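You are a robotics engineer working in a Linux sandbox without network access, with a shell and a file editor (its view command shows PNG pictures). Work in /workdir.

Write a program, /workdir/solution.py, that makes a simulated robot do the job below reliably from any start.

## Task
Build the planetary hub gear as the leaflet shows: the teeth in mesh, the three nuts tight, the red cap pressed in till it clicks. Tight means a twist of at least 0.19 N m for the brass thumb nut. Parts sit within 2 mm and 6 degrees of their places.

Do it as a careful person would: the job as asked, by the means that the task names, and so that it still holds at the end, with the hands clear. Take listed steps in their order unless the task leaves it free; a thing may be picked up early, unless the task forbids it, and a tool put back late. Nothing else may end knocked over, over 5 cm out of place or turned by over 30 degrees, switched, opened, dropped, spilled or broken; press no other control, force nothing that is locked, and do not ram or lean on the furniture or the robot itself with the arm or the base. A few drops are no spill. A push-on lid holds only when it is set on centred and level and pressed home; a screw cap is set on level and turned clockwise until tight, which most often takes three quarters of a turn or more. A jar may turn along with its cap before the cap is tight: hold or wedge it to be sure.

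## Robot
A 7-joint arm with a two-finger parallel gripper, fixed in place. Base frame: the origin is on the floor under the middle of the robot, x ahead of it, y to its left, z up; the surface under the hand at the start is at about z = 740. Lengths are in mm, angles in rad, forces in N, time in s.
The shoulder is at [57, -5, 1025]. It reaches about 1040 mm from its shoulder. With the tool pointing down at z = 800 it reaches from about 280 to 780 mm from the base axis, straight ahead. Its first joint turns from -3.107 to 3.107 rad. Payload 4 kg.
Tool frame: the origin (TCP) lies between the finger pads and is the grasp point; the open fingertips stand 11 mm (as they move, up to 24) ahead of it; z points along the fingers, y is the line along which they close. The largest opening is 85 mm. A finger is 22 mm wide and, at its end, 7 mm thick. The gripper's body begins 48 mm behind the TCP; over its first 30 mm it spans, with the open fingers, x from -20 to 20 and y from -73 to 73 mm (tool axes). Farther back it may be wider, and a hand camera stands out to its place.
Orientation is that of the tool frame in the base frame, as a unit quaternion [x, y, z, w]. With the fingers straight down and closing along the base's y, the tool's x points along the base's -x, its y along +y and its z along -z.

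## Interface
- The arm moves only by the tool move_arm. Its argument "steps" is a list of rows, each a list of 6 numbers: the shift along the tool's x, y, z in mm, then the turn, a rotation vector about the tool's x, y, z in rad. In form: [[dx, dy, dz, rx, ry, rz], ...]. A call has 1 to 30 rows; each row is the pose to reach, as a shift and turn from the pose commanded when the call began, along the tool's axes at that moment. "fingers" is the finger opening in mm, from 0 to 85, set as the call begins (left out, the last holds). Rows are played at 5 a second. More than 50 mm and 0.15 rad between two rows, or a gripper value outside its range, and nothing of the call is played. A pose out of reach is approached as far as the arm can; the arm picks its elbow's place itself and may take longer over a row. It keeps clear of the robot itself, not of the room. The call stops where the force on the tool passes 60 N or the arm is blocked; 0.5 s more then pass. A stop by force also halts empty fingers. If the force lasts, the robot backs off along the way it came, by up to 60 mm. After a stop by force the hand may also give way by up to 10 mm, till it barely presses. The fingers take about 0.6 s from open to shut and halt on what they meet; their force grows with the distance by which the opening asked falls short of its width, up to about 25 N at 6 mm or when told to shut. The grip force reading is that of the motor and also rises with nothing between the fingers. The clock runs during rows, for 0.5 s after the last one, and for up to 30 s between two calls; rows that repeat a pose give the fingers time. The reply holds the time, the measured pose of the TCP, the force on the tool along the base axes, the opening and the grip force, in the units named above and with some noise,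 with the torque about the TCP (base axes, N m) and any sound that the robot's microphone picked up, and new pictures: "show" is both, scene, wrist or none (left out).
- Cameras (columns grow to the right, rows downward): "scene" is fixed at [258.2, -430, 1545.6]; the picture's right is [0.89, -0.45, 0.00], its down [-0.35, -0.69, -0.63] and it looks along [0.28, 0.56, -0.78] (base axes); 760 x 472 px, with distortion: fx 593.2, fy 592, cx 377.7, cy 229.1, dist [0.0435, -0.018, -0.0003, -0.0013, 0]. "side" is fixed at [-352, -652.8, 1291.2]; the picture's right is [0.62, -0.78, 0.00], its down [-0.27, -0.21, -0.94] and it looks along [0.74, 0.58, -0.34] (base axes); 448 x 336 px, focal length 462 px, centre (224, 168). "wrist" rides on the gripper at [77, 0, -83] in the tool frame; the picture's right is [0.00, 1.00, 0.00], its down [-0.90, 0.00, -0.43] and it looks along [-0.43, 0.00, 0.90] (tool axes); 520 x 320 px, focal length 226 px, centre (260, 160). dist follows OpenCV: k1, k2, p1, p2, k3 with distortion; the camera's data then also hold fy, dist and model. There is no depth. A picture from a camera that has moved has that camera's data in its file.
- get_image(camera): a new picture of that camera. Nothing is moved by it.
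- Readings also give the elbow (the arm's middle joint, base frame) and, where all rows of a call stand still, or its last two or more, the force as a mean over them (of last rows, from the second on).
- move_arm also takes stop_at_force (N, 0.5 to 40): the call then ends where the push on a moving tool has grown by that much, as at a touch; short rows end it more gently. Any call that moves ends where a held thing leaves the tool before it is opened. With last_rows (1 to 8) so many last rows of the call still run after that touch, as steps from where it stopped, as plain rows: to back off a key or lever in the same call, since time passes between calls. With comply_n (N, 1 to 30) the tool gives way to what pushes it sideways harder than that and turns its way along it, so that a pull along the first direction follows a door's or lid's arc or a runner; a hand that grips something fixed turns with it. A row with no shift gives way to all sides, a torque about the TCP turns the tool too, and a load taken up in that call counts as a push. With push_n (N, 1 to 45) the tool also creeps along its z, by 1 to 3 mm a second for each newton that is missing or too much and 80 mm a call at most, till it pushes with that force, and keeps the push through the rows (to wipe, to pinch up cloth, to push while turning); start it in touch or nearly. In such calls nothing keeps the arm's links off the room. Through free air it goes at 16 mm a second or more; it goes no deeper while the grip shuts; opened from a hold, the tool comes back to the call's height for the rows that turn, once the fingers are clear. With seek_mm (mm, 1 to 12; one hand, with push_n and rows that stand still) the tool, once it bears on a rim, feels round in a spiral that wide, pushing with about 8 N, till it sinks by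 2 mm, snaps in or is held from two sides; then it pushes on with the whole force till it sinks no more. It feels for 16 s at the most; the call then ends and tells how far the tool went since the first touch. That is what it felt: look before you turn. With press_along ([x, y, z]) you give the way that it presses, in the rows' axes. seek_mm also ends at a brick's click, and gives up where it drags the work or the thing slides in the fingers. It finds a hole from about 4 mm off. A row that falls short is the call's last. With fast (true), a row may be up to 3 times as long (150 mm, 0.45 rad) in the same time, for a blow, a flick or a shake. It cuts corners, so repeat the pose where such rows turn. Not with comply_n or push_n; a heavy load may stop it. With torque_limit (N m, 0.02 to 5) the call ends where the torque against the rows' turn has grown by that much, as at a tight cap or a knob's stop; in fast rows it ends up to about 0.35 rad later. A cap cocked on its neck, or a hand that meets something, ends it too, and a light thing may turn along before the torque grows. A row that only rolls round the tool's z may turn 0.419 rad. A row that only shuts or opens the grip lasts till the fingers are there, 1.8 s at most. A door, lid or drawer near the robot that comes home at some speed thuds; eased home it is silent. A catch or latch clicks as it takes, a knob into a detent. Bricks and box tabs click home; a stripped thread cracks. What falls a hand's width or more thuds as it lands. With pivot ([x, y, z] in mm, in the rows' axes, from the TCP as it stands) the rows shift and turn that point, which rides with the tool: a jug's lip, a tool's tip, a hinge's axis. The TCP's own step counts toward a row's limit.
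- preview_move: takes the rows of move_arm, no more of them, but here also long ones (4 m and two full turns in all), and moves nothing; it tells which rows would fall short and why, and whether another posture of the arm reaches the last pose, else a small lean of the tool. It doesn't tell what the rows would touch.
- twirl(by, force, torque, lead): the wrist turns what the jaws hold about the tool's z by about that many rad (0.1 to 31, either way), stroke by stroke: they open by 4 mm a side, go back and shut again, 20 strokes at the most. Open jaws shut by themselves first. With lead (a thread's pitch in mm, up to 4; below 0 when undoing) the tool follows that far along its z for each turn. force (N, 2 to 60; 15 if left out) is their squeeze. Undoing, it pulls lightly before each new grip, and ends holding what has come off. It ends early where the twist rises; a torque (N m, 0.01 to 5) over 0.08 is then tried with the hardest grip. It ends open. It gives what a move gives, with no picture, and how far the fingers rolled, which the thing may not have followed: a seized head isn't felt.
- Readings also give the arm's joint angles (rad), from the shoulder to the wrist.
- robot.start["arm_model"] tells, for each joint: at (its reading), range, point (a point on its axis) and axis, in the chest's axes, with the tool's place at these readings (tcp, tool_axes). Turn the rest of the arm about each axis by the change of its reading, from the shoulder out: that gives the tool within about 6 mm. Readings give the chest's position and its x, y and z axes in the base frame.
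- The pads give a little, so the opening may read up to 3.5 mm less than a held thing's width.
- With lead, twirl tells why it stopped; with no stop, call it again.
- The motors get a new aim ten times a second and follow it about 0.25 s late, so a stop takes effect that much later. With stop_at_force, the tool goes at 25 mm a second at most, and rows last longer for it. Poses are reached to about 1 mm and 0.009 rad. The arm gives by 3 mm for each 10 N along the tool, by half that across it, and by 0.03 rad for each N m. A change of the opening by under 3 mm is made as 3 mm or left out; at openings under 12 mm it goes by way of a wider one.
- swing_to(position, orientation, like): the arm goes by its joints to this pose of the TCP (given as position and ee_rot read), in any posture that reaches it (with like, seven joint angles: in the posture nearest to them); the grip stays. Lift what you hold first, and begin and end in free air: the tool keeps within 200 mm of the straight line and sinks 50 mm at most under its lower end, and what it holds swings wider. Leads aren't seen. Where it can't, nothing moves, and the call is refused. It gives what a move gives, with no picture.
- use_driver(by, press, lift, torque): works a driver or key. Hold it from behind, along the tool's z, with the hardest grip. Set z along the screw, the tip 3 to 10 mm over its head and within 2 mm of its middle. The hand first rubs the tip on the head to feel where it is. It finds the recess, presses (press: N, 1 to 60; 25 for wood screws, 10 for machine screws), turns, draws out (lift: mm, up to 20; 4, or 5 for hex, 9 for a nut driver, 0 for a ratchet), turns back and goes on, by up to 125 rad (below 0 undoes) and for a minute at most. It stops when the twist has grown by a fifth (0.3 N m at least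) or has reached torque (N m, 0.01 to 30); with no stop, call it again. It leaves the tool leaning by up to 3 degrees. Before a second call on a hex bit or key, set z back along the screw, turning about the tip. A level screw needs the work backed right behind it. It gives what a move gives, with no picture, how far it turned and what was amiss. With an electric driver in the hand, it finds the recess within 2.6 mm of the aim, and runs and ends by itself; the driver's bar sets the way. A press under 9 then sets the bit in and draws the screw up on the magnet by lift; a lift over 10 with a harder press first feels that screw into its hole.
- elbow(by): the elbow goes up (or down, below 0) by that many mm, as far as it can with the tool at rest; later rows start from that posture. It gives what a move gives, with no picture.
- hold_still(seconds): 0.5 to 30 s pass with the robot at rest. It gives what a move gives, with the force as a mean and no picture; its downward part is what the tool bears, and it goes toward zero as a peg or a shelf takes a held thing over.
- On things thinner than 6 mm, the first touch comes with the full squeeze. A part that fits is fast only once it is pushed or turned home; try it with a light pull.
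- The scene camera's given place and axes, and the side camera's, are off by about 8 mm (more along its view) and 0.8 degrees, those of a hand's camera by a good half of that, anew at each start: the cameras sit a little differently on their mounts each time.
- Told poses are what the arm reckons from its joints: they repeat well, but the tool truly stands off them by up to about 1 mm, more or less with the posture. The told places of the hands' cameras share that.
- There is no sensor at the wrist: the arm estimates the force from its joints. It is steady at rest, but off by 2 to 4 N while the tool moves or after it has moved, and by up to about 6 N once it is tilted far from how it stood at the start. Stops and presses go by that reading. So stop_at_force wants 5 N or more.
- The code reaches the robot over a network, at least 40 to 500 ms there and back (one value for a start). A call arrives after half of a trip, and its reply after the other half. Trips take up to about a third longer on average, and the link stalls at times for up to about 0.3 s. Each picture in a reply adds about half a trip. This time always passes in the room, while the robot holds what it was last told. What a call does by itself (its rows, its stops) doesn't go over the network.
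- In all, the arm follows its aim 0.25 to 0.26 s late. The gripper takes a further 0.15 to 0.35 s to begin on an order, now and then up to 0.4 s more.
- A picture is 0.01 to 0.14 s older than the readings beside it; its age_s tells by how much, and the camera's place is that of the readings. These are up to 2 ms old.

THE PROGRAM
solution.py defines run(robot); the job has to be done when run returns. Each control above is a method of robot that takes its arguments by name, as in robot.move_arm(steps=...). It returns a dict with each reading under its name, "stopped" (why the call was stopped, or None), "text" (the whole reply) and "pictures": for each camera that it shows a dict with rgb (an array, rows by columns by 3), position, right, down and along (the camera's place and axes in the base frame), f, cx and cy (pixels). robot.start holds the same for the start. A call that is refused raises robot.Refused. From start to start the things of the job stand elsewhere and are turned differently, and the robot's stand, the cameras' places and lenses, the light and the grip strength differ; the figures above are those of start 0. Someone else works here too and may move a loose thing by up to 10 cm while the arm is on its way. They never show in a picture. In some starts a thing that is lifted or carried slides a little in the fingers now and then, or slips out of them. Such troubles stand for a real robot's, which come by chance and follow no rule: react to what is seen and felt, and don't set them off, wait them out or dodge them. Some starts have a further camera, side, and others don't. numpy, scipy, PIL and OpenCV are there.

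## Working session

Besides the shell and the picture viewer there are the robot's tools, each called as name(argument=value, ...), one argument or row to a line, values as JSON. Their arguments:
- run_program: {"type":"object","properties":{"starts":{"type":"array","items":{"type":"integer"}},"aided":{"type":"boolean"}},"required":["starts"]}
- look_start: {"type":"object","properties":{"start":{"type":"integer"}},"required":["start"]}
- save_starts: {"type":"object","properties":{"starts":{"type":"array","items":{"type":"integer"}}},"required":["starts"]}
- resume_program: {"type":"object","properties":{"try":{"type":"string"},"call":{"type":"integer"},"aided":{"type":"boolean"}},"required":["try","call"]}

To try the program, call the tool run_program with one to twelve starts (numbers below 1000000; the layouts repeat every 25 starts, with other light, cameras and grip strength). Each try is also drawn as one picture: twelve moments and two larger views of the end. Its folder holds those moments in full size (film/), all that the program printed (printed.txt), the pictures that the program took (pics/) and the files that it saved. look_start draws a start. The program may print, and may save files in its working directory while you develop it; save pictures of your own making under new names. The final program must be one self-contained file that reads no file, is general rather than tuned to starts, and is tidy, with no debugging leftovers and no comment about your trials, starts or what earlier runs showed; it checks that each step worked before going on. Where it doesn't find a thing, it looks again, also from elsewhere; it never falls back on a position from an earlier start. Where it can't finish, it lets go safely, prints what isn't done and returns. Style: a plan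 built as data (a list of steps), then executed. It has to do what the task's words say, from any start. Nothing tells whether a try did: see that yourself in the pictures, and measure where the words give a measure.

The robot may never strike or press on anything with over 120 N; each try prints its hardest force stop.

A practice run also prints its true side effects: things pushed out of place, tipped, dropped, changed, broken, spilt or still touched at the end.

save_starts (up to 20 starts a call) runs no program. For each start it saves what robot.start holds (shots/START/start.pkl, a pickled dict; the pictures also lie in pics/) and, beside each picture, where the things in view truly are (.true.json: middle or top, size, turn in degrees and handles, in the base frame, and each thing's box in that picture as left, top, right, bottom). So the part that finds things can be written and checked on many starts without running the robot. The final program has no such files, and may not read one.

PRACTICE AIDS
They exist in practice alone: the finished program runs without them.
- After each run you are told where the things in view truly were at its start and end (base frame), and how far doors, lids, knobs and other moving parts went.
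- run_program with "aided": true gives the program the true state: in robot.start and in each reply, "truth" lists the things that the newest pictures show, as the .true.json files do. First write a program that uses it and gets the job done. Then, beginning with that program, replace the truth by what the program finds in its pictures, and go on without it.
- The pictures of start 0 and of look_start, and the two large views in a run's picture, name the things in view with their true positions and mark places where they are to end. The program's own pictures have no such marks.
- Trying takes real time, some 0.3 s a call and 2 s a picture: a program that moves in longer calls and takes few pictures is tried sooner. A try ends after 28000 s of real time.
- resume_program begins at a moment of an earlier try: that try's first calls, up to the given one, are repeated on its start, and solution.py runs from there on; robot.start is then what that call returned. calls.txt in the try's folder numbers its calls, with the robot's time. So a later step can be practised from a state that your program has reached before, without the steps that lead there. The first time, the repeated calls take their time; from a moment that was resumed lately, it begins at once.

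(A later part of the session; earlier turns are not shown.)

```bash
cd /workdir && cat src/a_head.py src/b_see.py
```

```text
"""Builds the planetary hub gear with the wrist camera as the only eye.

Lengths are in mm and angles in rad. Heights of parts are counted from the bench top.
"""
from dataclasses import dataclass, field, replace
from typing import Callable

import cv2
import numpy as np
from scipy.linalg import null_space
from scipy.ndimage import distance_transform_edt, gaussian_filter1d, map_coordinates
from scipy.optimize import least_squares
from scipy.spatial.transform import Rotation

THIRD = 2 * np.pi / 3
UP = np.array([0.0, 0.0, 1.0])

# The carrier.
DECK_Z, DECK_R = 12.2, 63.9
FLOOR_Z = 15.0
HOLE_CIRCLE, HOLE_R = 33.75, 5.05
STUD_CIRCLE, STUD_Z, STUD_R = 37.0, 56.0, 2.05
PILLAR_Z, PILLAR_R = 43.0, 6.5
POST_Z, POST_R = 39.0, 3.65

# The pin block and the washer rack.
BLOCK_LENGTH, BLOCK_WIDTH, BLOCK_HEIGHT, PIN_PITCH = 130.0, 40.0, 18.0, 44.0
RACK_WIDTH, RACK_HEIGHT, WASHER_PITCH = 56.0, 10.0, 46.0


class Trouble(Exception):
    """A step did not work."""


def wrap(angle, period=2 * np.pi):
    return (angle + period / 2) % period - period / 2


def polar(radius, angle):
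    return radius * np.array([np.cos(angle), np.sin(angle)])


def norm(vector, axis=-1):
    return np.linalg.norm(vector, axis=axis)


def circle(centre, radius, z, count=48):
    angles = np.arange(count) * 2 * np.pi / count
    return np.c_[np.asarray(centre)[:2] + polar(radius, angles).T, np.full(count, z)]


# ---------------------------------------------------------------- seeing

class View:
    """A wrist picture with its camera. `mount` corrects the told place and axes of the camera."""

    def __init__(self, picture, mount):
        self.focal = picture["f"]
        self.centre = np.array([picture["cx"], picture["cy"]]) - 0.5
        rgb = picture["rgb"]
        if picture.get("dist") is not None:
            lens = np.array([[self.focal, 0, self.centre[0]], [0, self.focal, self.centre[1]], [0, 0, 1]])
            rgb = cv2.undistort(rgb, lens, np.array(picture["dist"], float))
        self.rgb = rgb.astype(np.float32)
        self.layers = {}
        self.open = np.ones(rgb.shape[:2], np.uint8)
        axes = np.array([picture["right"], picture["down"], picture["along"]]).T
        self.told_axes = Rotation.from_matrix(axes).as_matrix()
        self.told_place = np.array(picture["position"], float)
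        self.remount(mount)

    def remount(self, mount):
        self.place = self.told_place + self.told_axes @ mount[:3]
        self.axes = self.told_axes @ Rotation.from_rotvec(mount[3:6]).as_matrix()

    def project(self, points):
        local = (points - self.place) @ self.axes
        return local[..., :2] / np.maximum(local[..., 2:], 1.0) * self.focal + self.centre

    def on_plane(self, pixels, z):
        flat = (pixels - self.centre) / self.focal
        rays = np.concatenate([flat, np.ones_like(flat[..., :1])], -1) @ self.axes.T
        return self.place[:2] + rays[..., :2] * (z - self.place[2]) / np.minimum(rays[..., 2:], -0.05)

    def hide(self, points):
        """Marks the picture of a convex body as not to be used."""
        hull = cv2.convexHull(np.clip(self.project(points), -2000, 2000).astype(np.int32))
        cv2.fillConvexPoly(self.open, hull, 0)

    def read(self, layer, pixels):
        return map_coordinates(layer, [pixels[..., 1], pixels[..., 0]], order=1, output=float)

    def shows(self, pixels):
        return self.read(self.open, pixels) > 0.99

    def from_above(self, layers, z, xs, ys):
        """Resamples picture layers on a level grid; rows follow x and columns y."""
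        grid = np.stack(np.meshgrid(xs, ys, [z], indexing="ij"), -1)[:, :, 0]
        pixels = self.project(grid).astype(np.float32)
        return [cv2.remap(np.float32(layer), pixels, None, cv2.INTER_LINEAR) for layer in layers]

    def layer(self, name):
        """A picture layer in which things of the named colour are bright."""
        if name not in self.layers:
            red, green, blue = np.moveaxis(self.rgb + 12, 2, 0)
            ratios = {"grey": (red + green + blue) / 3, "warm": red / blue, "red": red / green, "blue": blue / red}
            self.layers[name] = 100 * np.log(ratios[name])
        return self.layers[name]


@dataclass
class Rim:
    """A level circular edge of a part; `sign` is +1 where the inside is brighter in `layer`.

    With `facing` only the arc counts whose outer wall looks to the camera (+1) or away from it (-1).
    """
    radius: float
    z: float
    layer: str
    sign: int
    offset: tuple = (0.0, 0.0)      # distance and angle from the part's axis
    facing: int = 0

    def centre(self, pose):
        return pose[:2] + polar(self.offset[0], self.offset[1] + pose[2])

    def count(self):
        return int(np.clip(5 * self.radius, 20, 120))


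def edge_slopes(view, rim, centres, floor, offsets):
    """The brightness step across a rim, for each centre, point of the rim and radial offset."""
    spokes = circle((0, 0), 1.0, 0.0, rim.count())
    base = np.c_[centres, np.full(len(centres), floor + rim.z)]
    pixels = view.project(base[:, None, None] + spokes[None, :, None] * (rim.radius + offsets)[:, None])
    levels = view.read(view.layer(rim.layer), pixels)
    outward = (view.place[:2] - centres) @ spokes[:, :2].T - rim.radius
    return pixels, -rim.sign * levels, view.shows(pixels).all(-1) & (rim.facing * outward >= 0)


def coarse_fit(view, rims, pose, floor, reach):
    """Tries shifts of the pose on a grid and returns the one at which the rims stand out most."""
    steps = np.arange(-reach, reach + 0.01, max(0.5, reach / 12))
    shifts = np.stack(np.meshgrid(steps, steps), -1).reshape(-1, 2)
    span = max(0.7, reach / 14)
    score = np.zeros(len(shifts))
    for rim in rims:
        _, levels, seen = edge_slopes(view, rim, rim.centre(pose) + shifts, floor, np.array([-span, span]))
        score += (np.clip(levels[..., 1] - levels[..., 0], -25, 25) * seen).mean(1) * np.sqrt(rim.count())
    return pose + np.r_[shifts[score.argmax()], 0]


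def edge_pixels(view, rim, pose, floor, width=1.3):
    """The picture points of a rim near where the pose puts it, and how many were looked for."""
    centre = rim.centre(pose)
    grain = norm(np.r_[centre, floor + rim.z] - view.place) / view.focal / 4
    offsets = np.arange(-round(width / grain) - 5, round(width / grain) + 6) * grain
    pixels, levels, seen = (a[0] for a in edge_slopes(view, rim, centre[None], floor, offsets))
    slope = gaussian_filter1d(levels, 2, axis=1, order=1) * 4
    peak, row = slope[:, 4:-4].argmax(1) + 4, np.arange(len(slope))
    before, top, after = slope[row, peak - 1], slope[row, peak], slope[row, peak + 1]
    part = 0.5 * (before - after) / np.minimum(before - 2 * top + after, -1e-6)
    found = pixels[row, peak] + part[:, None] * (pixels[row, peak + 1] - pixels[row, peak])
    return found[seen & (top > 3) & (top >= before) & (top >= after)], int(seen.sum())


def rim_misses(view, rim, pixels, pose, floor):
    return norm(view.on_plane(pixels, floor + rim.z) - rim.centre(pose)) - rim.radius


def fit_rims(view, rims, pose, floor, reach=3.0, turn_doubt=1e-4):
    """Fits x, y and turn of a part to its rims. Returns the pose and the share of rim that agrees."""
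    guess = np.r_[pose, 0.0][:3]
    pose = coarse_fit(view, rims, guess, floor, reach)
    for width in (1.6, 1.0):
        edges = [edge_pixels(view, rim, pose, floor, width) for rim in rims]

        def misses(x):
            return [rim_misses(view, rim, pixels, x[:3], floor) - swell
                    for rim, (pixels, _), swell in zip(rims, edges, x[3:])]

        def costs(x):
            return np.concatenate(misses(x) + [x[3:] * 2, (x[:2] - pose[:2]) * 0.02, [(x[2] - guess[2]) / turn_doubt * 0.1]])

        best = least_squares(costs, np.r_[pose, np.zeros(len(rims))], loss="soft_l1", f_scale=0.12,
                             x_scale=np.r_[1, 1, 0.02, np.ones(len(rims))]).x
        pose = best[:3]
    agreeing = sum((abs(m) < 0.45).sum() for m in misses(best))
    wanted = max(sum(seen for _, seen in edges), 0.3 * sum(rim.count() for rim in rims))
    return pose, agreeing / wanted


def fit_turned(view, rims, pose, floor):
    """Like fit_rims, for a threefold part whose place is known well and whose turn is not."""
    turns, span = pose[2] + np.arange(-THIRD / 2, THIRD / 2, 0.02), np.array([-1.5, 1.5])
    contrast = sum(np.diff(edge_slopes(view, rim, np.array([rim.centre(np.r_[pose[:2], t]) for t in turns]),
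                                       floor, span)[1]).mean((1, 2)) for rim in rims)
    return fit_rims(view, rims, np.r_[pose[:2], turns[contrast.argmax()]], floor, 1.0, 0.1)


def tooth_phase(view, centre, z, radii, teeth):
    """The angle of a bright tooth, and how clearly the pattern of that many teeth shows (0 to 1)."""
    count = teeth * 12
    angles = np.arange(count) * 2 * np.pi / count
    pixels = view.project(np.array([circle(centre, r, z, count) for r in np.linspace(*radii, 4)]))
    seen = view.shows(pixels).all(0)
    levels = view.read(view.layer("grey"), pixels).mean(0)
    trend = gaussian_filter1d(levels * seen, 8, mode="wrap") / (gaussian_filter1d(seen * 1.0, 8, mode="wrap") + 1e-6)
    ripple = (levels - trend) * seen
    wave = (ripple * np.exp(1j * teeth * angles)).sum()
    return np.angle(wave) / teeth, abs(wave) / (np.sqrt((ripple ** 2).sum() * seen.sum() / 2) + 1e-6)


def bench_colour(views):
    """The commonest hue in some views of the bench, as log red/green and log blue/green."""
    logs = np.log(np.concatenate([cv2.blur(v.rgb, (5, 5))[v.open > 0][::7] for v in views]) + 4)
    hues = logs[:, [0, 2]] - logs[:, [1]]
    hue = np.median(hues, 0)
    for radius in (0.15, 0.08, 0.05):
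        hue = np.median(hues[norm(hues - hue) < radius], 0)
    return hue


def colour_layers(view, bench_hue):
    """For each named colour a layer from 0 to 1, and the log brightness beside the bench's."""
    logs = np.log(cv2.GaussianBlur(view.rgb, (0, 0), 0.6) + 4)
    red, blue = np.moveaxis(logs[..., [0, 2]] - logs[..., [1]] - bench_hue, 2, 0)
    plain = (np.hypot(red, blue) < 0.07) & (view.open > 0)
    light = logs[..., 1] - np.median(logs[..., 1][plain] if plain.sum() > 500 else logs[..., 1])

    def over(value, low, high):
        return np.clip((value - low) / (high - low), 0, 1)

    warmth, white = red - blue, over(view.rgb.min(2), 225, 245)
    layers = {
        "bench": over(np.hypot(red, blue), 0.12, 0.07) * over(light, -0.85, -0.6) * (1 - white),
        "red": over(red, 0.5, 0.65) * over(blue, -0.5, -0.35),
        "blue": over(warmth, -0.2, -0.35),
        "yellow": over(blue, -0.17, -0.27),
        "cream": over(warmth, 0.2, 0.27) * over(warmth, 0.55, 0.45) * over(light, -0.7, -0.5),
        "steel": np.maximum(over(warmth, 0.07, 0.13) * over(blue, -0.25, -0.17) * over(light, -0.9, -0.6), white),
        "black": over(light, -0.45, -0.7) * over(np.hypot(red, blue), 0.4, 0.3),
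    }
    layers["drab"] = 1 - np.max([layers[name] for name in ("bench", "red", "blue", "yellow", "cream")], 0)
    layers["light"], layers["shine"] = light, light - blue
    return {name: np.float32(layer) for name, layer in layers.items()}


def cream_patches(view, layers):
    """The convex outlines of the cream patches in a picture: the leaflet and the pin block."""
    cream = cv2.morphologyEx(np.uint8(layers["cream"] > 0.5) & view.open, cv2.MORPH_OPEN, np.ones((3, 3)))
    cream = cv2.morphologyEx(cream, cv2.MORPH_CLOSE, np.ones((5, 5)))
    for outline in cv2.findContours(cream, cv2.RETR_EXTERNAL, cv2.CHAIN_APPROX_SIMPLE)[0]:
        hull = cv2.convexHull(outline)
        if cv2.contourArea(outline) > max(400, 0.6 * cv2.contourArea(hull)):
            yield hull[:, 0]


def leaflet_mask(view, layers, floor):
    """The part of the picture that the leaflet covers: a cream patch far wider than the pin block."""
    mask = np.zeros_like(view.open)
    for hull in cream_patches(view, layers):
        if min(cv2.minAreaRect(np.float32(view.on_plane(hull * 1.0, floor)))[1]) > 95:
            cv2.fillConvexPoly(mask, hull, 1)
    return mask


def spot_pin_block(view, layers, floor):
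    """The three sockets of the pin block as (score, xy), if all of the block shows."""
    for hull in cream_patches(view, layers):
        corners = cv2.boxPoints(cv2.minAreaRect(np.float32(view.on_plane(hull * 1.0, floor + 14))))
        short, long = sorted((corners[1] - corners[0], corners[2] - corners[1]), key=norm)
        misfit = abs(norm(long) - BLOCK_LENGTH) + abs(norm(short) - BLOCK_WIDTH)
        if misfit < 22:
            yield from ((2 - misfit / 22, corners.mean(0) + k * PIN_PITCH * long / norm(long)) for k in (-1, 0, 1))


# What each upright part looks like, as tests on circles (radius, height) round its axis.
# A test wants the mean of a layer on the first circle, less that on the second, to reach a value.
LOOKS = {
    "carrier": [("steel", (57, 12), None, 0.7), ("light", (59, 12), (67, 11), 0.2), ("steel", (20, 15), None, 0.5),
                ("bench", (80, 0), None, 0.5)],
    "ring": [("black", (59, 19), None, 0.85), ("light", (67, 19), (59, 19), 0.35), ("bench", (20, 0), None, 0.5)],
    "cover": [("blue", (43, 5), None, 0.75), ("blue", (43, 5), (52, 5), 0.6), ("blue", (26, 5), None, 0.6)],
    "cap": [("red", (10, 14), None, 0.85), ("red", (12.5, 14), (17.5, 14), 0.5), ("bench", (24, 14), None, 0.35)],
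    "nut": [("yellow", (8, 22), None, 0.85), ("light", (4.6, 22), (1, 22), 0.45), ("yellow", (10, 22), (15, 22), 0.5),
            ("bench", (20, 22), None, 0.35)],
    "sun": [("yellow", (7.5, 24), None, 0.8), ("light", (7.2, 24), (3.3, 24), 0.6), ("yellow", (12, 14), None, 0.8),
            ("bench", (26, 14), None, 0.4)],
    "planet": [("steel", (8, 24), None, 0.65), ("light", (7.5, 24), (3.3, 24), 0.6), ("steel", (13, 14), None, 0.6),
               ("bench", (30, 14), None, 0.4)],
    "washer": [("yellow", (9, 17), None, 0.85), ("shine", (9, 17), (2.5, 17), 0.2), ("shine", (10.5, 17), (15.5, 17), 0.3),
               ("yellow", (2.5, 17), None, 0.5), ("yellow", (18, 10), None, 0.7)],
}


def spot_parts(view, bench_hue, floor, kinds):
    """Finds upright parts of the given kinds; returns (score, kind, xy), best first."""
    layers = colour_layers(view, bench_hue)
    usable = view.open & (1 - leaflet_mask(view, layers, floor))
    found = [(score, "pin", xy) for score, xy in spot_pin_block(view, layers, floor) if "pin" in kinds]
    for kind in (k for k in kinds if k in LOOKS):
        key, (radius, z), _, _ = LOOKS[kind][0]
        scale = view.focal / (view.place[2] - floor - z)
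        stride = max(1, int(scale * (2.5 if radius > 40 else 1.2)))
        near = cv2.blur(layers[key] * usable, (int(2.4 * radius * scale),) * 2)[::stride, ::stride] > 0.08
        places = view.on_plane(np.argwhere(near)[:, ::-1] * float(stride), floor + z)
        score = np.zeros(len(places))
        for name, *rounds, wanted in LOOKS[kind]:
            value = np.zeros(len(places))
            for sign, (r, height) in zip((1, -1), filter(None, rounds)):
                pixels = view.project(circle((0, 0), r, floor + height, 20) + np.c_[places, 0 * score][:, None])
                seen = view.read(usable, pixels)
                value += sign * (view.read(layers[name], pixels) * seen).sum(1) / (seen.sum(1) + 1e-6)
                value[seen.mean(1) < 0.6] = -9
            score += value / wanted / len(LOOKS[kind])
            places, score = places[value >= wanted], score[value >= wanted]
        while len(places):
            same = norm(places - places[score.argmax()]) < max(18, radius)
            best = same & (score > 0.97 * score.max())
            found.append((float(score.max()), kind, places[best].mean(0)))
            places, score = places[~same], score[~same]
    return sorted(found, key=lambda item: -item[0])
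```

```bash
cd /workdir && cat src/b_outline.py src/c_arm.py src/d_parts.py src/e_scene.py
```

```text
def slope_of(image):
    down, across = np.gradient(cv2.GaussianBlur(image, (0, 0), 1.0))
    return down + 1j * across


def plan_spectra(view, colour, z, xs, ys):
    """On a level plane: where a colour shows, and edges with their doubled direction; as Fourier spectra."""
    red, green, blue = np.moveaxis(np.log(view.rgb + 8), 2, 0)
    layers = [cv2.erode(view.open, np.ones((5, 5)), borderValue=0), colour, green, 3 * (red - green), 3 * (blue - green)]
    usable, colour, *channels = view.from_above(layers, z, xs, ys)
    edges = sum(slope_of(channel) ** 2 for channel in channels)
    edges *= usable / (abs(edges) + 0.06 * np.sqrt(abs(edges)) + 1e-9)
    return np.fft.rfft2([colour * usable, edges.real, edges.imag])


def outline_spectra(view, kind, middle, axis, pitch, size):
    """The filters that answer to a part's body and edges, seen on the level plane through its middle."""
    spokes = circle((0, 0), 1.0, 0.0, 24)[:, :2] @ null_space([axis]).T

    def drawn(radius, *heights):
        rays = np.vstack([middle + (z - kind.height / 2) * axis + radius * spokes for z in heights]) - view.place
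        flat = view.place[:2] - middle[:2] + rays[:, :2] * (middle[2] - view.place[2]) / rays[:, 2:]
        corners = cv2.convexHull(np.int32((flat[:, ::-1] / pitch + size // 2) * 48 + 16))
        return cv2.fillConvexPoly(np.zeros((3 * size, 3 * size), np.uint8), corners, 1, shift=4) > 0

    order = 1 if (view.place - middle) @ axis > 0 else -1
    faces = np.zeros((3 * size, 3 * size), np.uint8)
    for k, (radius, *ends) in enumerate(kind.profile[::order]):
        faces[drawn(radius, *ends)] = 2 * k + 1
        faces[drawn(radius, ends[::order][1])] = 2 * k + 2
    if kind.bore:
        far, near = (drawn(kind.bore, z) for z in (0, kind.height)[::order])
        faces[near] = faces.max() + 1
        faces[near & far] = 0
    areas = [cv2.resize(np.float32(faces == k), (size, size), interpolation=cv2.INTER_AREA) for k in range(faces.max() + 1)]
    body, slopes = 1 - areas[0], np.array([slope_of(area) for area in areas + areas[:1]])
    halo = cv2.GaussianBlur(body, (0, 0), max(2.5 / pitch, 1.5)) * (1 - body)
    edges = (slopes ** 2 / (abs(slopes) + 1e-9)).sum(0) / abs(slopes).sum()
    filters = [body / body.sum() - 0.6 * halo / halo.sum(), 1.5 * edges.real, 1.5 * edges.imag]
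    return np.fft.rfft2(np.fft.ifftshift(filters, (1, 2))).conj()


def match_outline(views, colours, kind, middle, axes, reach, heights, floor, solids, size=96):
    """Tries a part at every place near `middle`, with each of the axes, clear of the bench and of solids.

    Returns the best score, with its middle and axis.
    """
    pitch = 2 * (reach + 1.25 * np.hypot(kind.radius, kind.height / 2) + 4) / size
    offsets = (np.arange(size) - size // 2) * pitch
    xs, ys = middle[0] + offsets, middle[1] + offsets
    places = np.stack(np.meshgrid(xs, ys, indexing="ij"), -1)
    inside = norm(places[:, :, None] - solids[:, :2]) < solids[:, 2]
    ground = np.where(inside, solids[:, 3], floor).max(2, initial=floor)
    allowed = (norm(places - middle[:2]) <= reach) & (heights[:, None, None] > ground - 1)
    plans = np.array([[plan_spectra(v, c, z, xs, ys) for v, c in zip(views, colours)] for z in heights], np.complex64)
    best = (-9.0, middle, axes[0])
    for axis in axes:
        filters = np.array([outline_spectra(view, kind, middle, axis, pitch, size) for view in views], np.complex64)
        above = heights - kind.depth(axis[2]) - floor
        scores = np.fft.irfft2((plans * filters).sum((1, 2))) / len(views) + 0.06 * (abs(above) < 3)[:, None, None]
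        scores[~allowed | (above < -3)[:, None, None]] = -9
        level, *cell = np.unravel_index(scores.argmax(), scores.shape)
        if scores.max() > best[0]:
            best = (float(scores.max()), np.r_[places[tuple(cell)], heights[level]], axis)
    return best


def directions(spacing):
    """Unit vectors in all directions, about so far apart."""
    return np.array([[*polar(np.sin(tilt), turn), np.cos(tilt)]
                     for tilt in np.linspace(0, np.pi, 2 * round(np.pi / 2 / spacing) + 1)
                     for turn in np.linspace(0, 2 * np.pi, max(1, round(2 * np.pi * np.sin(tilt) / spacing)), False)])


def fit_outline(views, colours, kind, near, floor, solids):
    """The score, middle and axis of a part that lies anyhow near a place."""
    coarse, fine = directions(0.39), directions(0.085)
    coarse = coarse[coarse[:, 2] >= kind.least_upright]

    def match(middle, axes, reach, heights):
        return match_outline(views, colours, kind, middle, axes, reach, heights, floor, solids)

    _, middle, _ = match(np.r_[near, floor + 15], coarse, 65, floor + np.arange(1.0, 85, 4))
    _, middle, axis = match(middle, coarse, 12, middle[2] + np.arange(-15, 15.1, 2.5))
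    return match(middle, fine[fine @ axis > 0.96], 5, middle[2] + np.arange(-4, 4.1))


# ---------------------------------------------------------------- moving

SHOULDER = np.array([60.0, 0.0, 1025.0])
CAMERA = np.array([77.0, 0.0, -83.0])       # in the tool's axes
WRIST_BACK = 310.0
WRIST_REACH, LOADED_REACH = 722.0, 700.0    # from the shoulder; the second with a heavy part
FINGER_HALF_WIDTH = 11.0
GIVE = 0.3                                  # mm for each N along the tool


def attitude(yaw, lean=0.0):
    """The tool's axes with the camera towards `yaw` and the fingers leaning that way from straight down."""
    return Rotation.from_euler("ZY", [yaw, -lean]).as_matrix() @ np.diag([1.0, -1.0, -1.0])


def bearing(xy):
    return np.arctan2(xy[1] - SHOULDER[1], xy[0] - SHOULDER[0])


def tip_length(gap):
    return np.interp(gap, [20, 26, 40, 60, 85], [24.1, 23.8, 22.5, 18.8, 10.8])


@dataclass
class Pose:
    place: np.ndarray
    yaw: float
    lean: float = 0.0

    def axes(self):
        return attitude(self.yaw, self.lean)

    def shifted(self, shift):
        return Pose(self.place + shift, self.yaw, self.lean)

    def at_height(self, z):
        return Pose(np.r_[self.place[:2], z], self.yaw, self.lean)

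    def way_to(self, end, step=45.0, eased=False):
        """Poses on the straight way to `end`, a row apart."""
        rows = max(norm(end.place - self.place) / step, np.hypot(end.yaw - self.yaw, end.lean - self.lean) / 0.13)
        count = int(np.ceil(max(rows, 1)))
        shares = np.arange(1, count + 1) / count
        if eased and rows > 0.2:
            shares = np.r_[shares[:-1], 1 - 0.25 / count, 1]
        return [Pose(self.place + (end.place - self.place) * s, self.yaw + (end.yaw - self.yaw) * s,
                     self.lean + (end.lean - self.lean) * s) for s in shares]

    def stretch(self):
        return norm(self.place - WRIST_BACK * self.axes()[:, 2] - SHOULDER)

    def in_reach(self, reach=WRIST_REACH):
        heading = bearing(self.place)
        inward = -np.sin(self.lean) * np.cos(self.yaw - heading)
        return 300 < self.stretch() < reach and abs(self.yaw - heading) < 2.5 and inward < 0.4

    def drawn_back(self, radius=np.inf, reach=WRIST_REACH):
        """The pose moved towards the shoulder until it is in reach and no farther out than `radius`."""
        out = self.place[:2] - SHOULDER[:2]
        pose = self.shifted(np.r_[out * (min(1.0, radius / norm(out)) - 1), 0])
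        while pose.stretch() > reach:
            pose = pose.shifted(np.r_[-2 * out / norm(out), 0])
        return pose

    def tips(self, gap):
        """The height of the fingers' lowest corner."""
        return self.place[2] - tip_length(gap) * np.cos(self.lean) - FINGER_HALF_WIDTH * abs(np.sin(self.lean))

    def hand(self, gap):
        """Upright cylinders (x, y, radius, bottom) that cover the hand."""
        spheres = hand_spheres(gap)
        middles = spheres[:, :3] @ self.axes().T + self.place
        return np.c_[middles[:, :2], spheres[:, 3], middles[:, 2] - spheres[:, 3]]


def way_along(route, step, eased=False):
    return [pose for start, end in zip(route, route[1:]) for pose in start.way_to(end, step, eased)]


def hand_spheres(gap):
    """Spheres (x, y, z, radius) in the tool's axes that cover the hand."""
    tip, half = tip_length(gap), gap / 2
    spheres = [(83, 0, -96, 26), (-48, 0, -130, 25), (0, 0, -110, 45), (0, 0, -180, 47), (0, 0, -250, 47)]
    for side in (-1, 1):
        spheres += [(62, 28 * side, -150, 28), (0, 45 * side, -62, 28), (0, (half + 16) * side, tip - 50, 18)]
        spheres += [(x, (half + thick) * side, tip - back, thick)
                    for x in (-7.5, 0, 7.5) for back, thick in ((3.5, 3.5), (14, 4.5), (28, 6))]
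    return np.array(spheres)


def clearance(poses, gap, obstacles):
    """How far the hand stays from some upright cylinders (x, y, radius, top)."""
    hand = np.vstack([pose.hand(gap) for pose in poses])
    near = obstacles[norm(obstacles[:, None, :2] - [pose.place[:2] for pose in poses]).min(1) < 330]
    aside = norm(hand[:, None, :2] - near[:, :2]) - near[:, 2] - hand[:, 2:3]
    return np.maximum(aside, hand[:, 3:] - near[:, 3]).min(initial=200)


class Arm:
    """Moves the tool to poses in the base frame and keeps the latest readings.

    Rows count from the commanded pose, which no reading tells: the tool only stands near it.
    So it is reckoned from the rows that were sent and drawn slowly towards the readings.
    """

    def __init__(self, robot):
        self.robot = robot
        self.mount = np.zeros(6)
        self.sounds = []
        self.note(robot.start)

    def note(self, reply, aim=None):
        """Takes in a reply; `aim` is the pose that was commanded, if it is known."""
        self.reply, self.gap = reply, reply["finger_gap"]
        self.place, self.axes = np.array(reply["position"], float), Rotation.from_quat(reply["ee_rot"]).as_matrix()
        if reply.get("heard"):
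            self.sounds.append(str(reply["heard"]))
        if aim is None:
            yaw = np.arctan2(self.axes[0, 1], -self.axes[1, 1])
            near = bearing(self.place) + 1.3 * reply["joint angles"][6]
            self.pose = Pose(self.place, near + wrap(yaw - near), np.arcsin(self.axes[2, 0]))
            self.aim_place, self.aim_axes, self.readings = self.place, self.axes, 1
            return
        miss, twist = self.place - aim.place, Rotation.from_matrix(self.axes @ aim.axes().T).as_rotvec()
        self.readings += 1
        gain = max(1 / self.readings, 0.2) * (norm(miss) < 2.0 and norm(twist) < 0.02)
        self.pose, self.aim_place = aim, aim.place + gain * miss
        self.aim_axes = Rotation.from_rotvec(gain * twist).as_matrix() @ aim.axes()

    def send(self, poses, **options):
        """Plays poses as rows. Returns why the arm stopped early, or None."""
        for first in range(0, len(poses), 22):
            chunk = poses[first:first + 22]
            rows = [[*self.aim_axes.T @ (p.place - self.aim_place),
                     *Rotation.from_matrix(self.aim_axes.T @ p.axes()).as_rotvec()] for p in chunk]
            reply = self.robot.move_arm(steps=np.round(rows, 4).tolist(), **options)
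            self.note(reply, None if reply["stopped"] else chunk[-1])
            if reply["stopped"]:
                return reply["stopped"]
        return None

    def stay(self, **options):
        """A row that leaves the commanded pose as it is."""
        kept = self.aim_place, self.aim_axes, self.readings
        self.note(self.robot.move_arm(steps=[[0.0] * 6], **options), self.pose)
        self.aim_place, self.aim_axes, self.readings = kept

    def go(self, *route, step=45.0, eased=True, **options):
        """Straight moves through free air, from pose to pose."""
        way, end = way_along([self.pose, *route], step, eased), route[-1]
        for _ in range(3):
            stopped = self.send(way, **options)
            if stopped:
                raise Trouble(f"a move ended early ({stopped})")
            if norm(self.place - end.place) > 2.0:
                self.stay()
            if norm(self.place - end.place) <= 2.0 and norm(self.axes - end.axes(), None) < 0.04:
                return
            trace("reaim", (self.place - end.place).round(1), round(norm(self.axes - end.axes(), None), 3), self.reply["contact_force"])
            self.note(self.reply)
            way = self.pose.way_to(end, 10.0)
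        raise Trouble("the hand does not get to its place")

    def feel(self, z, force=6.0, step=1.5):
        """Goes straight down or up to a height, unless something bears first. Returns whether it did."""
        start = self.pose
        stopped = self.send(start.way_to(start.at_height(z), step), stop_at_force=force)
        if stopped:
            self.note(self.reply, start.at_height(self.place[2]))
        return bool(stopped)

    def roll(self, by, step=0.41, wait=0, **options):
        """Turns the upright tool about its axis, anticlockwise from above. Returns whether it was stopped."""
        count = int(np.clip(np.ceil(abs(by) / step), 1, 30 - wait))
        rows = [[0.0] * 6] * wait + [[0, 0, 0, 0, 0, -by * (k + 1) / count] for k in range(count)]
        start = self.pose
        reply = self.robot.move_arm(steps=rows, **options)
        self.note(reply, None if reply["stopped"] or "push_n" in options else Pose(start.place, start.yaw + by))
        return bool(reply["stopped"])

    def seek(self, force, width):
        """Feels round for an opening under the held part, then takes the push off again."""
        down = np.round(-self.axes[2], 3).tolist()
        self.note(self.robot.move_arm(steps=[[0.0] * 6], push_n=force, seek_mm=width, press_along=down))
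        trace("seek", self.place, self.reply["contact_force"], self.reply["text"].split("chest axes")[-1][60:])
        self.ease_off(force)

    def ease_off(self, force):
        """Draws the commanded pose back by as much as the arm gives under a push."""
        self.note(self.robot.move_arm(steps=[[*GIVE * force * self.axes[2], 0, 0, 0]]))

    def look(self, **options):
        self.stay(show="wrist", **options)
        view = View(self.reply["pictures"]["wrist"], self.mount)
        tip, half = tip_length(self.gap), self.gap / 2
        for side in (-1, 1):
            for xs, ys, zs in (((-12, 12), (half - 1, half + 11), (tip + 1.5, tip - 40)),
                               ((-19, 19), (12, half + 35), (tip - 36, -60))):
                view.hide(np.array([(x, side * y, z) for x in xs for y in ys for z in zs]) @ self.axes.T + self.place)
        return view

    def unfold(self, end):
        """Swings to a pose with the elbow up and the last joint in the middle of its range."""
        heading = bearing(end.place)
        like = [heading, 0.15, 0.0, 1.9, 0.0, 0.9, end.yaw - heading]
        orientation = Rotation.from_matrix(end.axes()).as_quat().tolist()
        self.note(self.robot.swing_to(position=end.place.tolist(), orientation=orientation, like=like))


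# ---------------------------------------------------------------- the parts

@dataclass
class Kind:
    """A kind of part. Heights count from its underside; `rest` and `seat` from the bench to its underside."""
    profile: list       # cylinders (radius, from, to) along its axis
    bore: float
    colour: str
    width: float        # between the jaws
    grip_z: float       # of the fingertips
    seat: float         # in the build
    rims: list
    rest: float = 0.0   # where it is laid out
    teeth: int = 0
    tooth_radii: tuple = ()
    tooth_z: float = 0.0

    def __post_init__(self):
        self.radius, self.height = max(self.profile)[0], self.profile[-1][2]
        self.flat, self.heavy = self.radius > self.height, self.radius > 40
        self.reach = LOADED_REACH if self.heavy else WRIST_REACH
        self.least_upright = 0.8 if self.heavy else -0.01 if len(self.profile) == 1 else -1.0

    def depth(self, upright):
        """How far it reaches below its middle; `upright` is the upward part of its axis."""
        aslant = np.sqrt(max(0.0, 1 - upright ** 2))
        return max(radius * aslant - (z - self.height / 2) * upright for radius, *ends in self.profile for z in ends)

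    def solids(self, xy, base):
        return [(*xy, radius, base + top) for radius, _, top in self.profile]

    def phase(self, view, xy, base):
        return tooth_phase(view, xy, base + self.tooth_z, self.tooth_radii, self.teeth)


def thrice(rim, distance, angle):
    return [replace(rim, offset=(distance, angle + k * THIRD)) for k in range(3)]


def raised(rim, by):
    return replace(rim, z=rim.z + by)


DECK = Rim(DECK_R, DECK_Z, "grey", 1)
POST = Rim(POST_R, POST_Z, "grey", 1)
HOLES = thrice(Rim(HOLE_R, FLOOR_Z, "grey", -1), HOLE_CIRCLE, 0.0)
STUDS = thrice(Rim(STUD_R, STUD_Z, "grey", 1), STUD_CIRCLE, THIRD / 2)
COVER_HOLES = (thrice(Rim(5.5, 5, "blue", -1), HOLE_CIRCLE, 0.0)
               + thrice(Rim(3.6, 5, "blue", -1), STUD_CIRCLE, THIRD / 2))

CARRIER = Kind([(70, 0, DECK_Z), (49.5, DECK_Z, FLOOR_Z), (5, FLOOR_Z, POST_Z)], 0, "steel", 10, 20, 0, [DECK])
RING = Kind([(62, 0, 19)], 52, "black", 12, 1.2, DECK_Z,
            [Rim(62, 19, "grey", -1, facing=-1), Rim(62, 0, "grey", -1, facing=1)],
            teeth=42, tooth_radii=(52.5, 55), tooth_z=19)
PIN = Kind([(5, 0, 44)], 0, "drab", 10, 31, 3.3, [Rim(3.5, 44, "grey", 1)], rest=4)
WASHER = Kind([(13, 0, 2)], 5.6, "yellow", 25.5, -2.5, FLOOR_Z, [Rim(12.8, 2, "warm", 1), Rim(5.6, 2, "warm", -1)], rest=15)
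PLANET = Kind([(20.3, 0, 14), (10, 14, 24)], 5.3, "drab", 20, 16, 17, [Rim(5.35, 24, "grey", -1)],
              teeth=15, tooth_radii=(16.5, 18.5), tooth_z=14)
SUN = Kind([(16.5, 0, 14), (9.3, 14, 24)], 5.3, "yellow", 18.5, 16, 17, [Rim(5.35, 24, "grey", -1)],
           teeth=12, tooth_radii=(13, 15), tooth_z=14)
COVER = Kind([(47, 0, 5), (17.5, 5, 18)], 10, "blue", 35, 7, 42.5, [Rim(47.2, 5, "blue", 1)])
NUT = Kind([(7, 0, 12), (12.3, 12, 22)], 2.8, "yellow", 24.3, 14, 47.7, [Rim(3.1, 22, "grey", -1), Rim(12, 22, "warm", 1)])
CAP = Kind([(10.5, 0, 6), (15, 6, 14.5), (12.5, 14.5, 18)], 0, "red", 29.7, 9, 54.5, [Rim(14.3, 14, "red", 1)])
KINDS = {"carrier": CARRIER, "ring": RING, "pin": PIN, "washer": WASHER, "planet": PLANET, "sun": SUN,
         "cover": COVER, "nut": NUT, "cap": CAP}

RING_WALL_R = 55.6          # the middle of the ring's wall
NUT_LEAD = 1.0              # of its thread
NUT_TIPS = 63.5             # fingertips that turn a nut pass over the cover's boss
NUT_TWIST = 0.4             # N m at the wrist that end a stroke: well over the 0.19 asked and the reading's noise


@dataclass(eq=False)
class Thing:
    """A loose part; `xy` is under its middle and `base` is the height of its lowest point."""
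    name: str
    xy: np.ndarray
    base: float
    score: float = 9.0
    laid_out: bool = False      # seen standing where it was laid out
    axis: np.ndarray = field(default_factory=UP.copy)       # None while it is not known how it lies
    turn: float = 0.0
    measured: bool = False

    @property
    def kind(self):
        return KINDS[self.name]

    def stands(self):
        return self.axis is not None and self.axis[2] == 1

    def middle(self, floor):
        return np.r_[self.xy, floor + self.base + self.kind.depth(self.axis[2])]

    def solids(self):
        kind = self.kind
        if self.stands():
            return kind.solids(self.xy, self.base)
        return [(*self.xy, np.hypot(kind.radius, kind.height / 2), self.base + kind.height)]

    def unsettle(self):
        self.axis, self.laid_out, self.measured = None, False, False

    def settle(self, middle, axis, floor):
        """Takes on a fitted pose, rounded to standing or lying where it is close to that."""
        self.xy, self.axis, self.base = middle[:2], axis, middle[2] - floor - self.kind.depth(axis[2])
        if self.base < 3.5:
            self.base = 0.0
            if abs(axis[2]) < 0.26:
                self.axis = np.r_[axis[:2] / norm(axis[:2]), 0.0]
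        if abs(axis[2]) > (0.95 if self.base == 0 and not self.kind.flat else 0.99):
            self.axis = UP * np.sign(axis[2])


# ---------------------------------------------------------------- the bench

CELL = 5.0
XS, YS = np.arange(150.0, 1100, CELL), np.arange(-450.0, 900, CELL)
CELLS = np.stack(np.meshgrid(XS, YS, indexing="ij"), -1)


class Scene:
    """What is known of the bench and of the things on it."""

    def __init__(self):
        self.floor, self.hue = 740.0, np.zeros(2)
        self.bare, self.leaflet = np.zeros(CELLS.shape[:2], bool), np.zeros((0, 4))
        self.things, self.stands, self.rack_angle = [], [], np.pi / 2
        self.carrier, self.built = None, []

    def seat(self, name, index=0):
        """Where the axis of a part belongs."""
        if name in ("pin", "washer", "planet") and index < 3:
            return HOLES[index].centre(self.carrier)
        return STUDS[index].centre(self.carrier) if name == "nut" else self.carrier[:2].copy()

    def build_solids(self):
        if self.carrier is None:
            return []
        solids = CARRIER.solids(self.carrier[:2], 0)
        solids += [(*stud.centre(self.carrier), *size) for stud in STUDS for size in ((PILLAR_R, PILLAR_Z), (3, STUD_Z))]
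        for name, index in self.built:
            if name == "ring":
                solids += [(x, y, 6, top) for x, y, top in circle(self.carrier, RING_WALL_R, RING.seat + RING.height, 40)]
            else:
                solids += KINDS[name].solids(self.seat(name, index), KINDS[name].seat)
        return solids

    def solids(self, without=None):
        """Upright cylinders (x, y, radius, top) for the build, the stands and the loose parts."""
        loose = [solid for thing in self.things if thing is not without for solid in thing.solids()]
        return np.reshape(self.build_solids() + self.stands + loose, (-1, 4)) + self.floor * np.array([0, 0, 0, 1])

    def obstacles(self, without=None, over=0.0):
        """The leaflet, and the solids that stand out over a height."""
        solids = self.solids(without)
        return np.vstack([self.leaflet, solids[solids[:, 3] > self.floor + over + 3]])

    def room(self, xy):
        """How far it is from some points to anything but bare bench."""
        cells = np.moveaxis((xy - CELLS[0, 0]) / CELL, -1, 0)
        return map_coordinates(CELL * distance_transform_edt(np.pad(self.bare, 1)), cells + 1, order=1)

    def mark(self, xy, radius, bare):
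        self.bare[norm(CELLS - xy) < radius] = bare

    def easy_spots(self):
        spots = CELLS[::4, ::4].reshape(-1, 2)
        return spots[abs(norm(spots - SHOULDER[:2]) - 510) < 125]

    def detour(self, start, end, radius):
        """The point by way of which a part is carried over the most bare bench."""
        vias = np.vstack([(start + end) / 2, self.easy_spots()])
        shares, costs = np.linspace(0, 1, 30)[:, None, None], 0
        for point in (start, end):
            crowded = np.clip(1 - (self.room(point + shares * (vias - point)) - radius) / 30, 0, 1).mean(0)
            costs = costs + norm(vias - point) * (1 + 3 * crowded)
        return vias[costs.argmin()]

    def map_bench(self, views):
        """Notes where the bench is bare and where the leaflet stands."""
        self.hue = bench_colour(views)
        bare, leaflet = np.zeros((2, *CELLS.shape[:2]), bool)
        for view in views:
            layers = colour_layers(view, self.hue)
            paper = leaflet_mask(view, layers, self.floor)
            plain = cv2.erode(layers["bench"] * view.open * (1 - paper), np.ones((3, 3)))
            plain, paper = view.from_above([plain, paper], self.floor, XS, YS)
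            bare |= plain > 0.5
            leaflet |= paper > 0.5
        leaflet = (leaflet & ~bare)[::4, ::4]
        behind = (np.cumsum(np.maximum.accumulate(leaflet, 0), 0) * 4 * CELL)[leaflet]
        tops = self.floor + np.minimum(3 * behind, 300)
        self.bare, self.leaflet = bare, np.c_[CELLS[::4, ::4][leaflet], np.full(len(tops), 15.0), tops][behind <= 140]

    def take_stock(self, views, names):
        """Notes the upright loose parts of some kinds that the views show, and their stands."""
        self.things = []
        for view in views:
            for score, name, xy in spot_parts(view, self.hue, self.floor, names):
                if self.carrier is not None and norm(xy - self.carrier[:2]) < CARRIER.radius:
                    continue
                rivals = [t for t in self.things if norm(t.xy - xy) < max(20, KINDS[name].radius / 2)]
                if not rivals or score > max(t.score for t in rivals):
                    self.things = [t for t in self.things if t not in rivals]
                    self.things.append(Thing(name, xy, KINDS[name].rest, score, laid_out=True))
        washers = [t.xy for t in self.things if t.name == "washer"]
        pairs = [complex(*(a - b)) ** 2 for a in washers for b in washers if abs(norm(a - b) - WASHER_PITCH) < 5]
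        if pairs:
            self.rack_angle = np.angle(sum(pairs)) / 2
        self.stands += [(*xy, RACK_WIDTH / 2, RACK_HEIGHT) for xy in washers]
        self.stands += [(*t.xy, PIN_PITCH / 2, BLOCK_HEIGHT) for t in self.things if t.name == "pin"]
        trace("stock", *[f"{t.name}{t.score:.1f}@{t.xy[0]:.0f},{t.xy[1]:.0f}" for t in self.things])

    def strays(self, views, name):
        """Places where the colour of a kind shows although nothing is known to stand there."""
        shown, coloured = np.sum([view.from_above([view.open, view.open * colour_layers(view, self.hue)[KINDS[name].colour]],
                                                  self.floor + 5, XS, YS) for view in views], 0)
        share = coloured / (shown + 0.5)
        for x, y, radius, _ in self.obstacles():
            share[norm(CELLS - (x, y)) < radius + 10] = 0
        share = cv2.GaussianBlur(share, (0, 0), 1.2) * (cv2.GaussianBlur(np.float32(self.bare), (0, 0), 6) > 0.45)
        peaks = (share == cv2.dilate(share, np.ones((13, 13)))) & (share > 0.12)
        trace("strays", *[f"{s:.2f}@{x:.0f},{y:.0f}" for (x, y), s in zip(CELLS[peaks], share[peaks])])
        return [Thing(name, xy, 0.0, score, axis=None) for xy, score in zip(CELLS[peaks], share[peaks])]
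```

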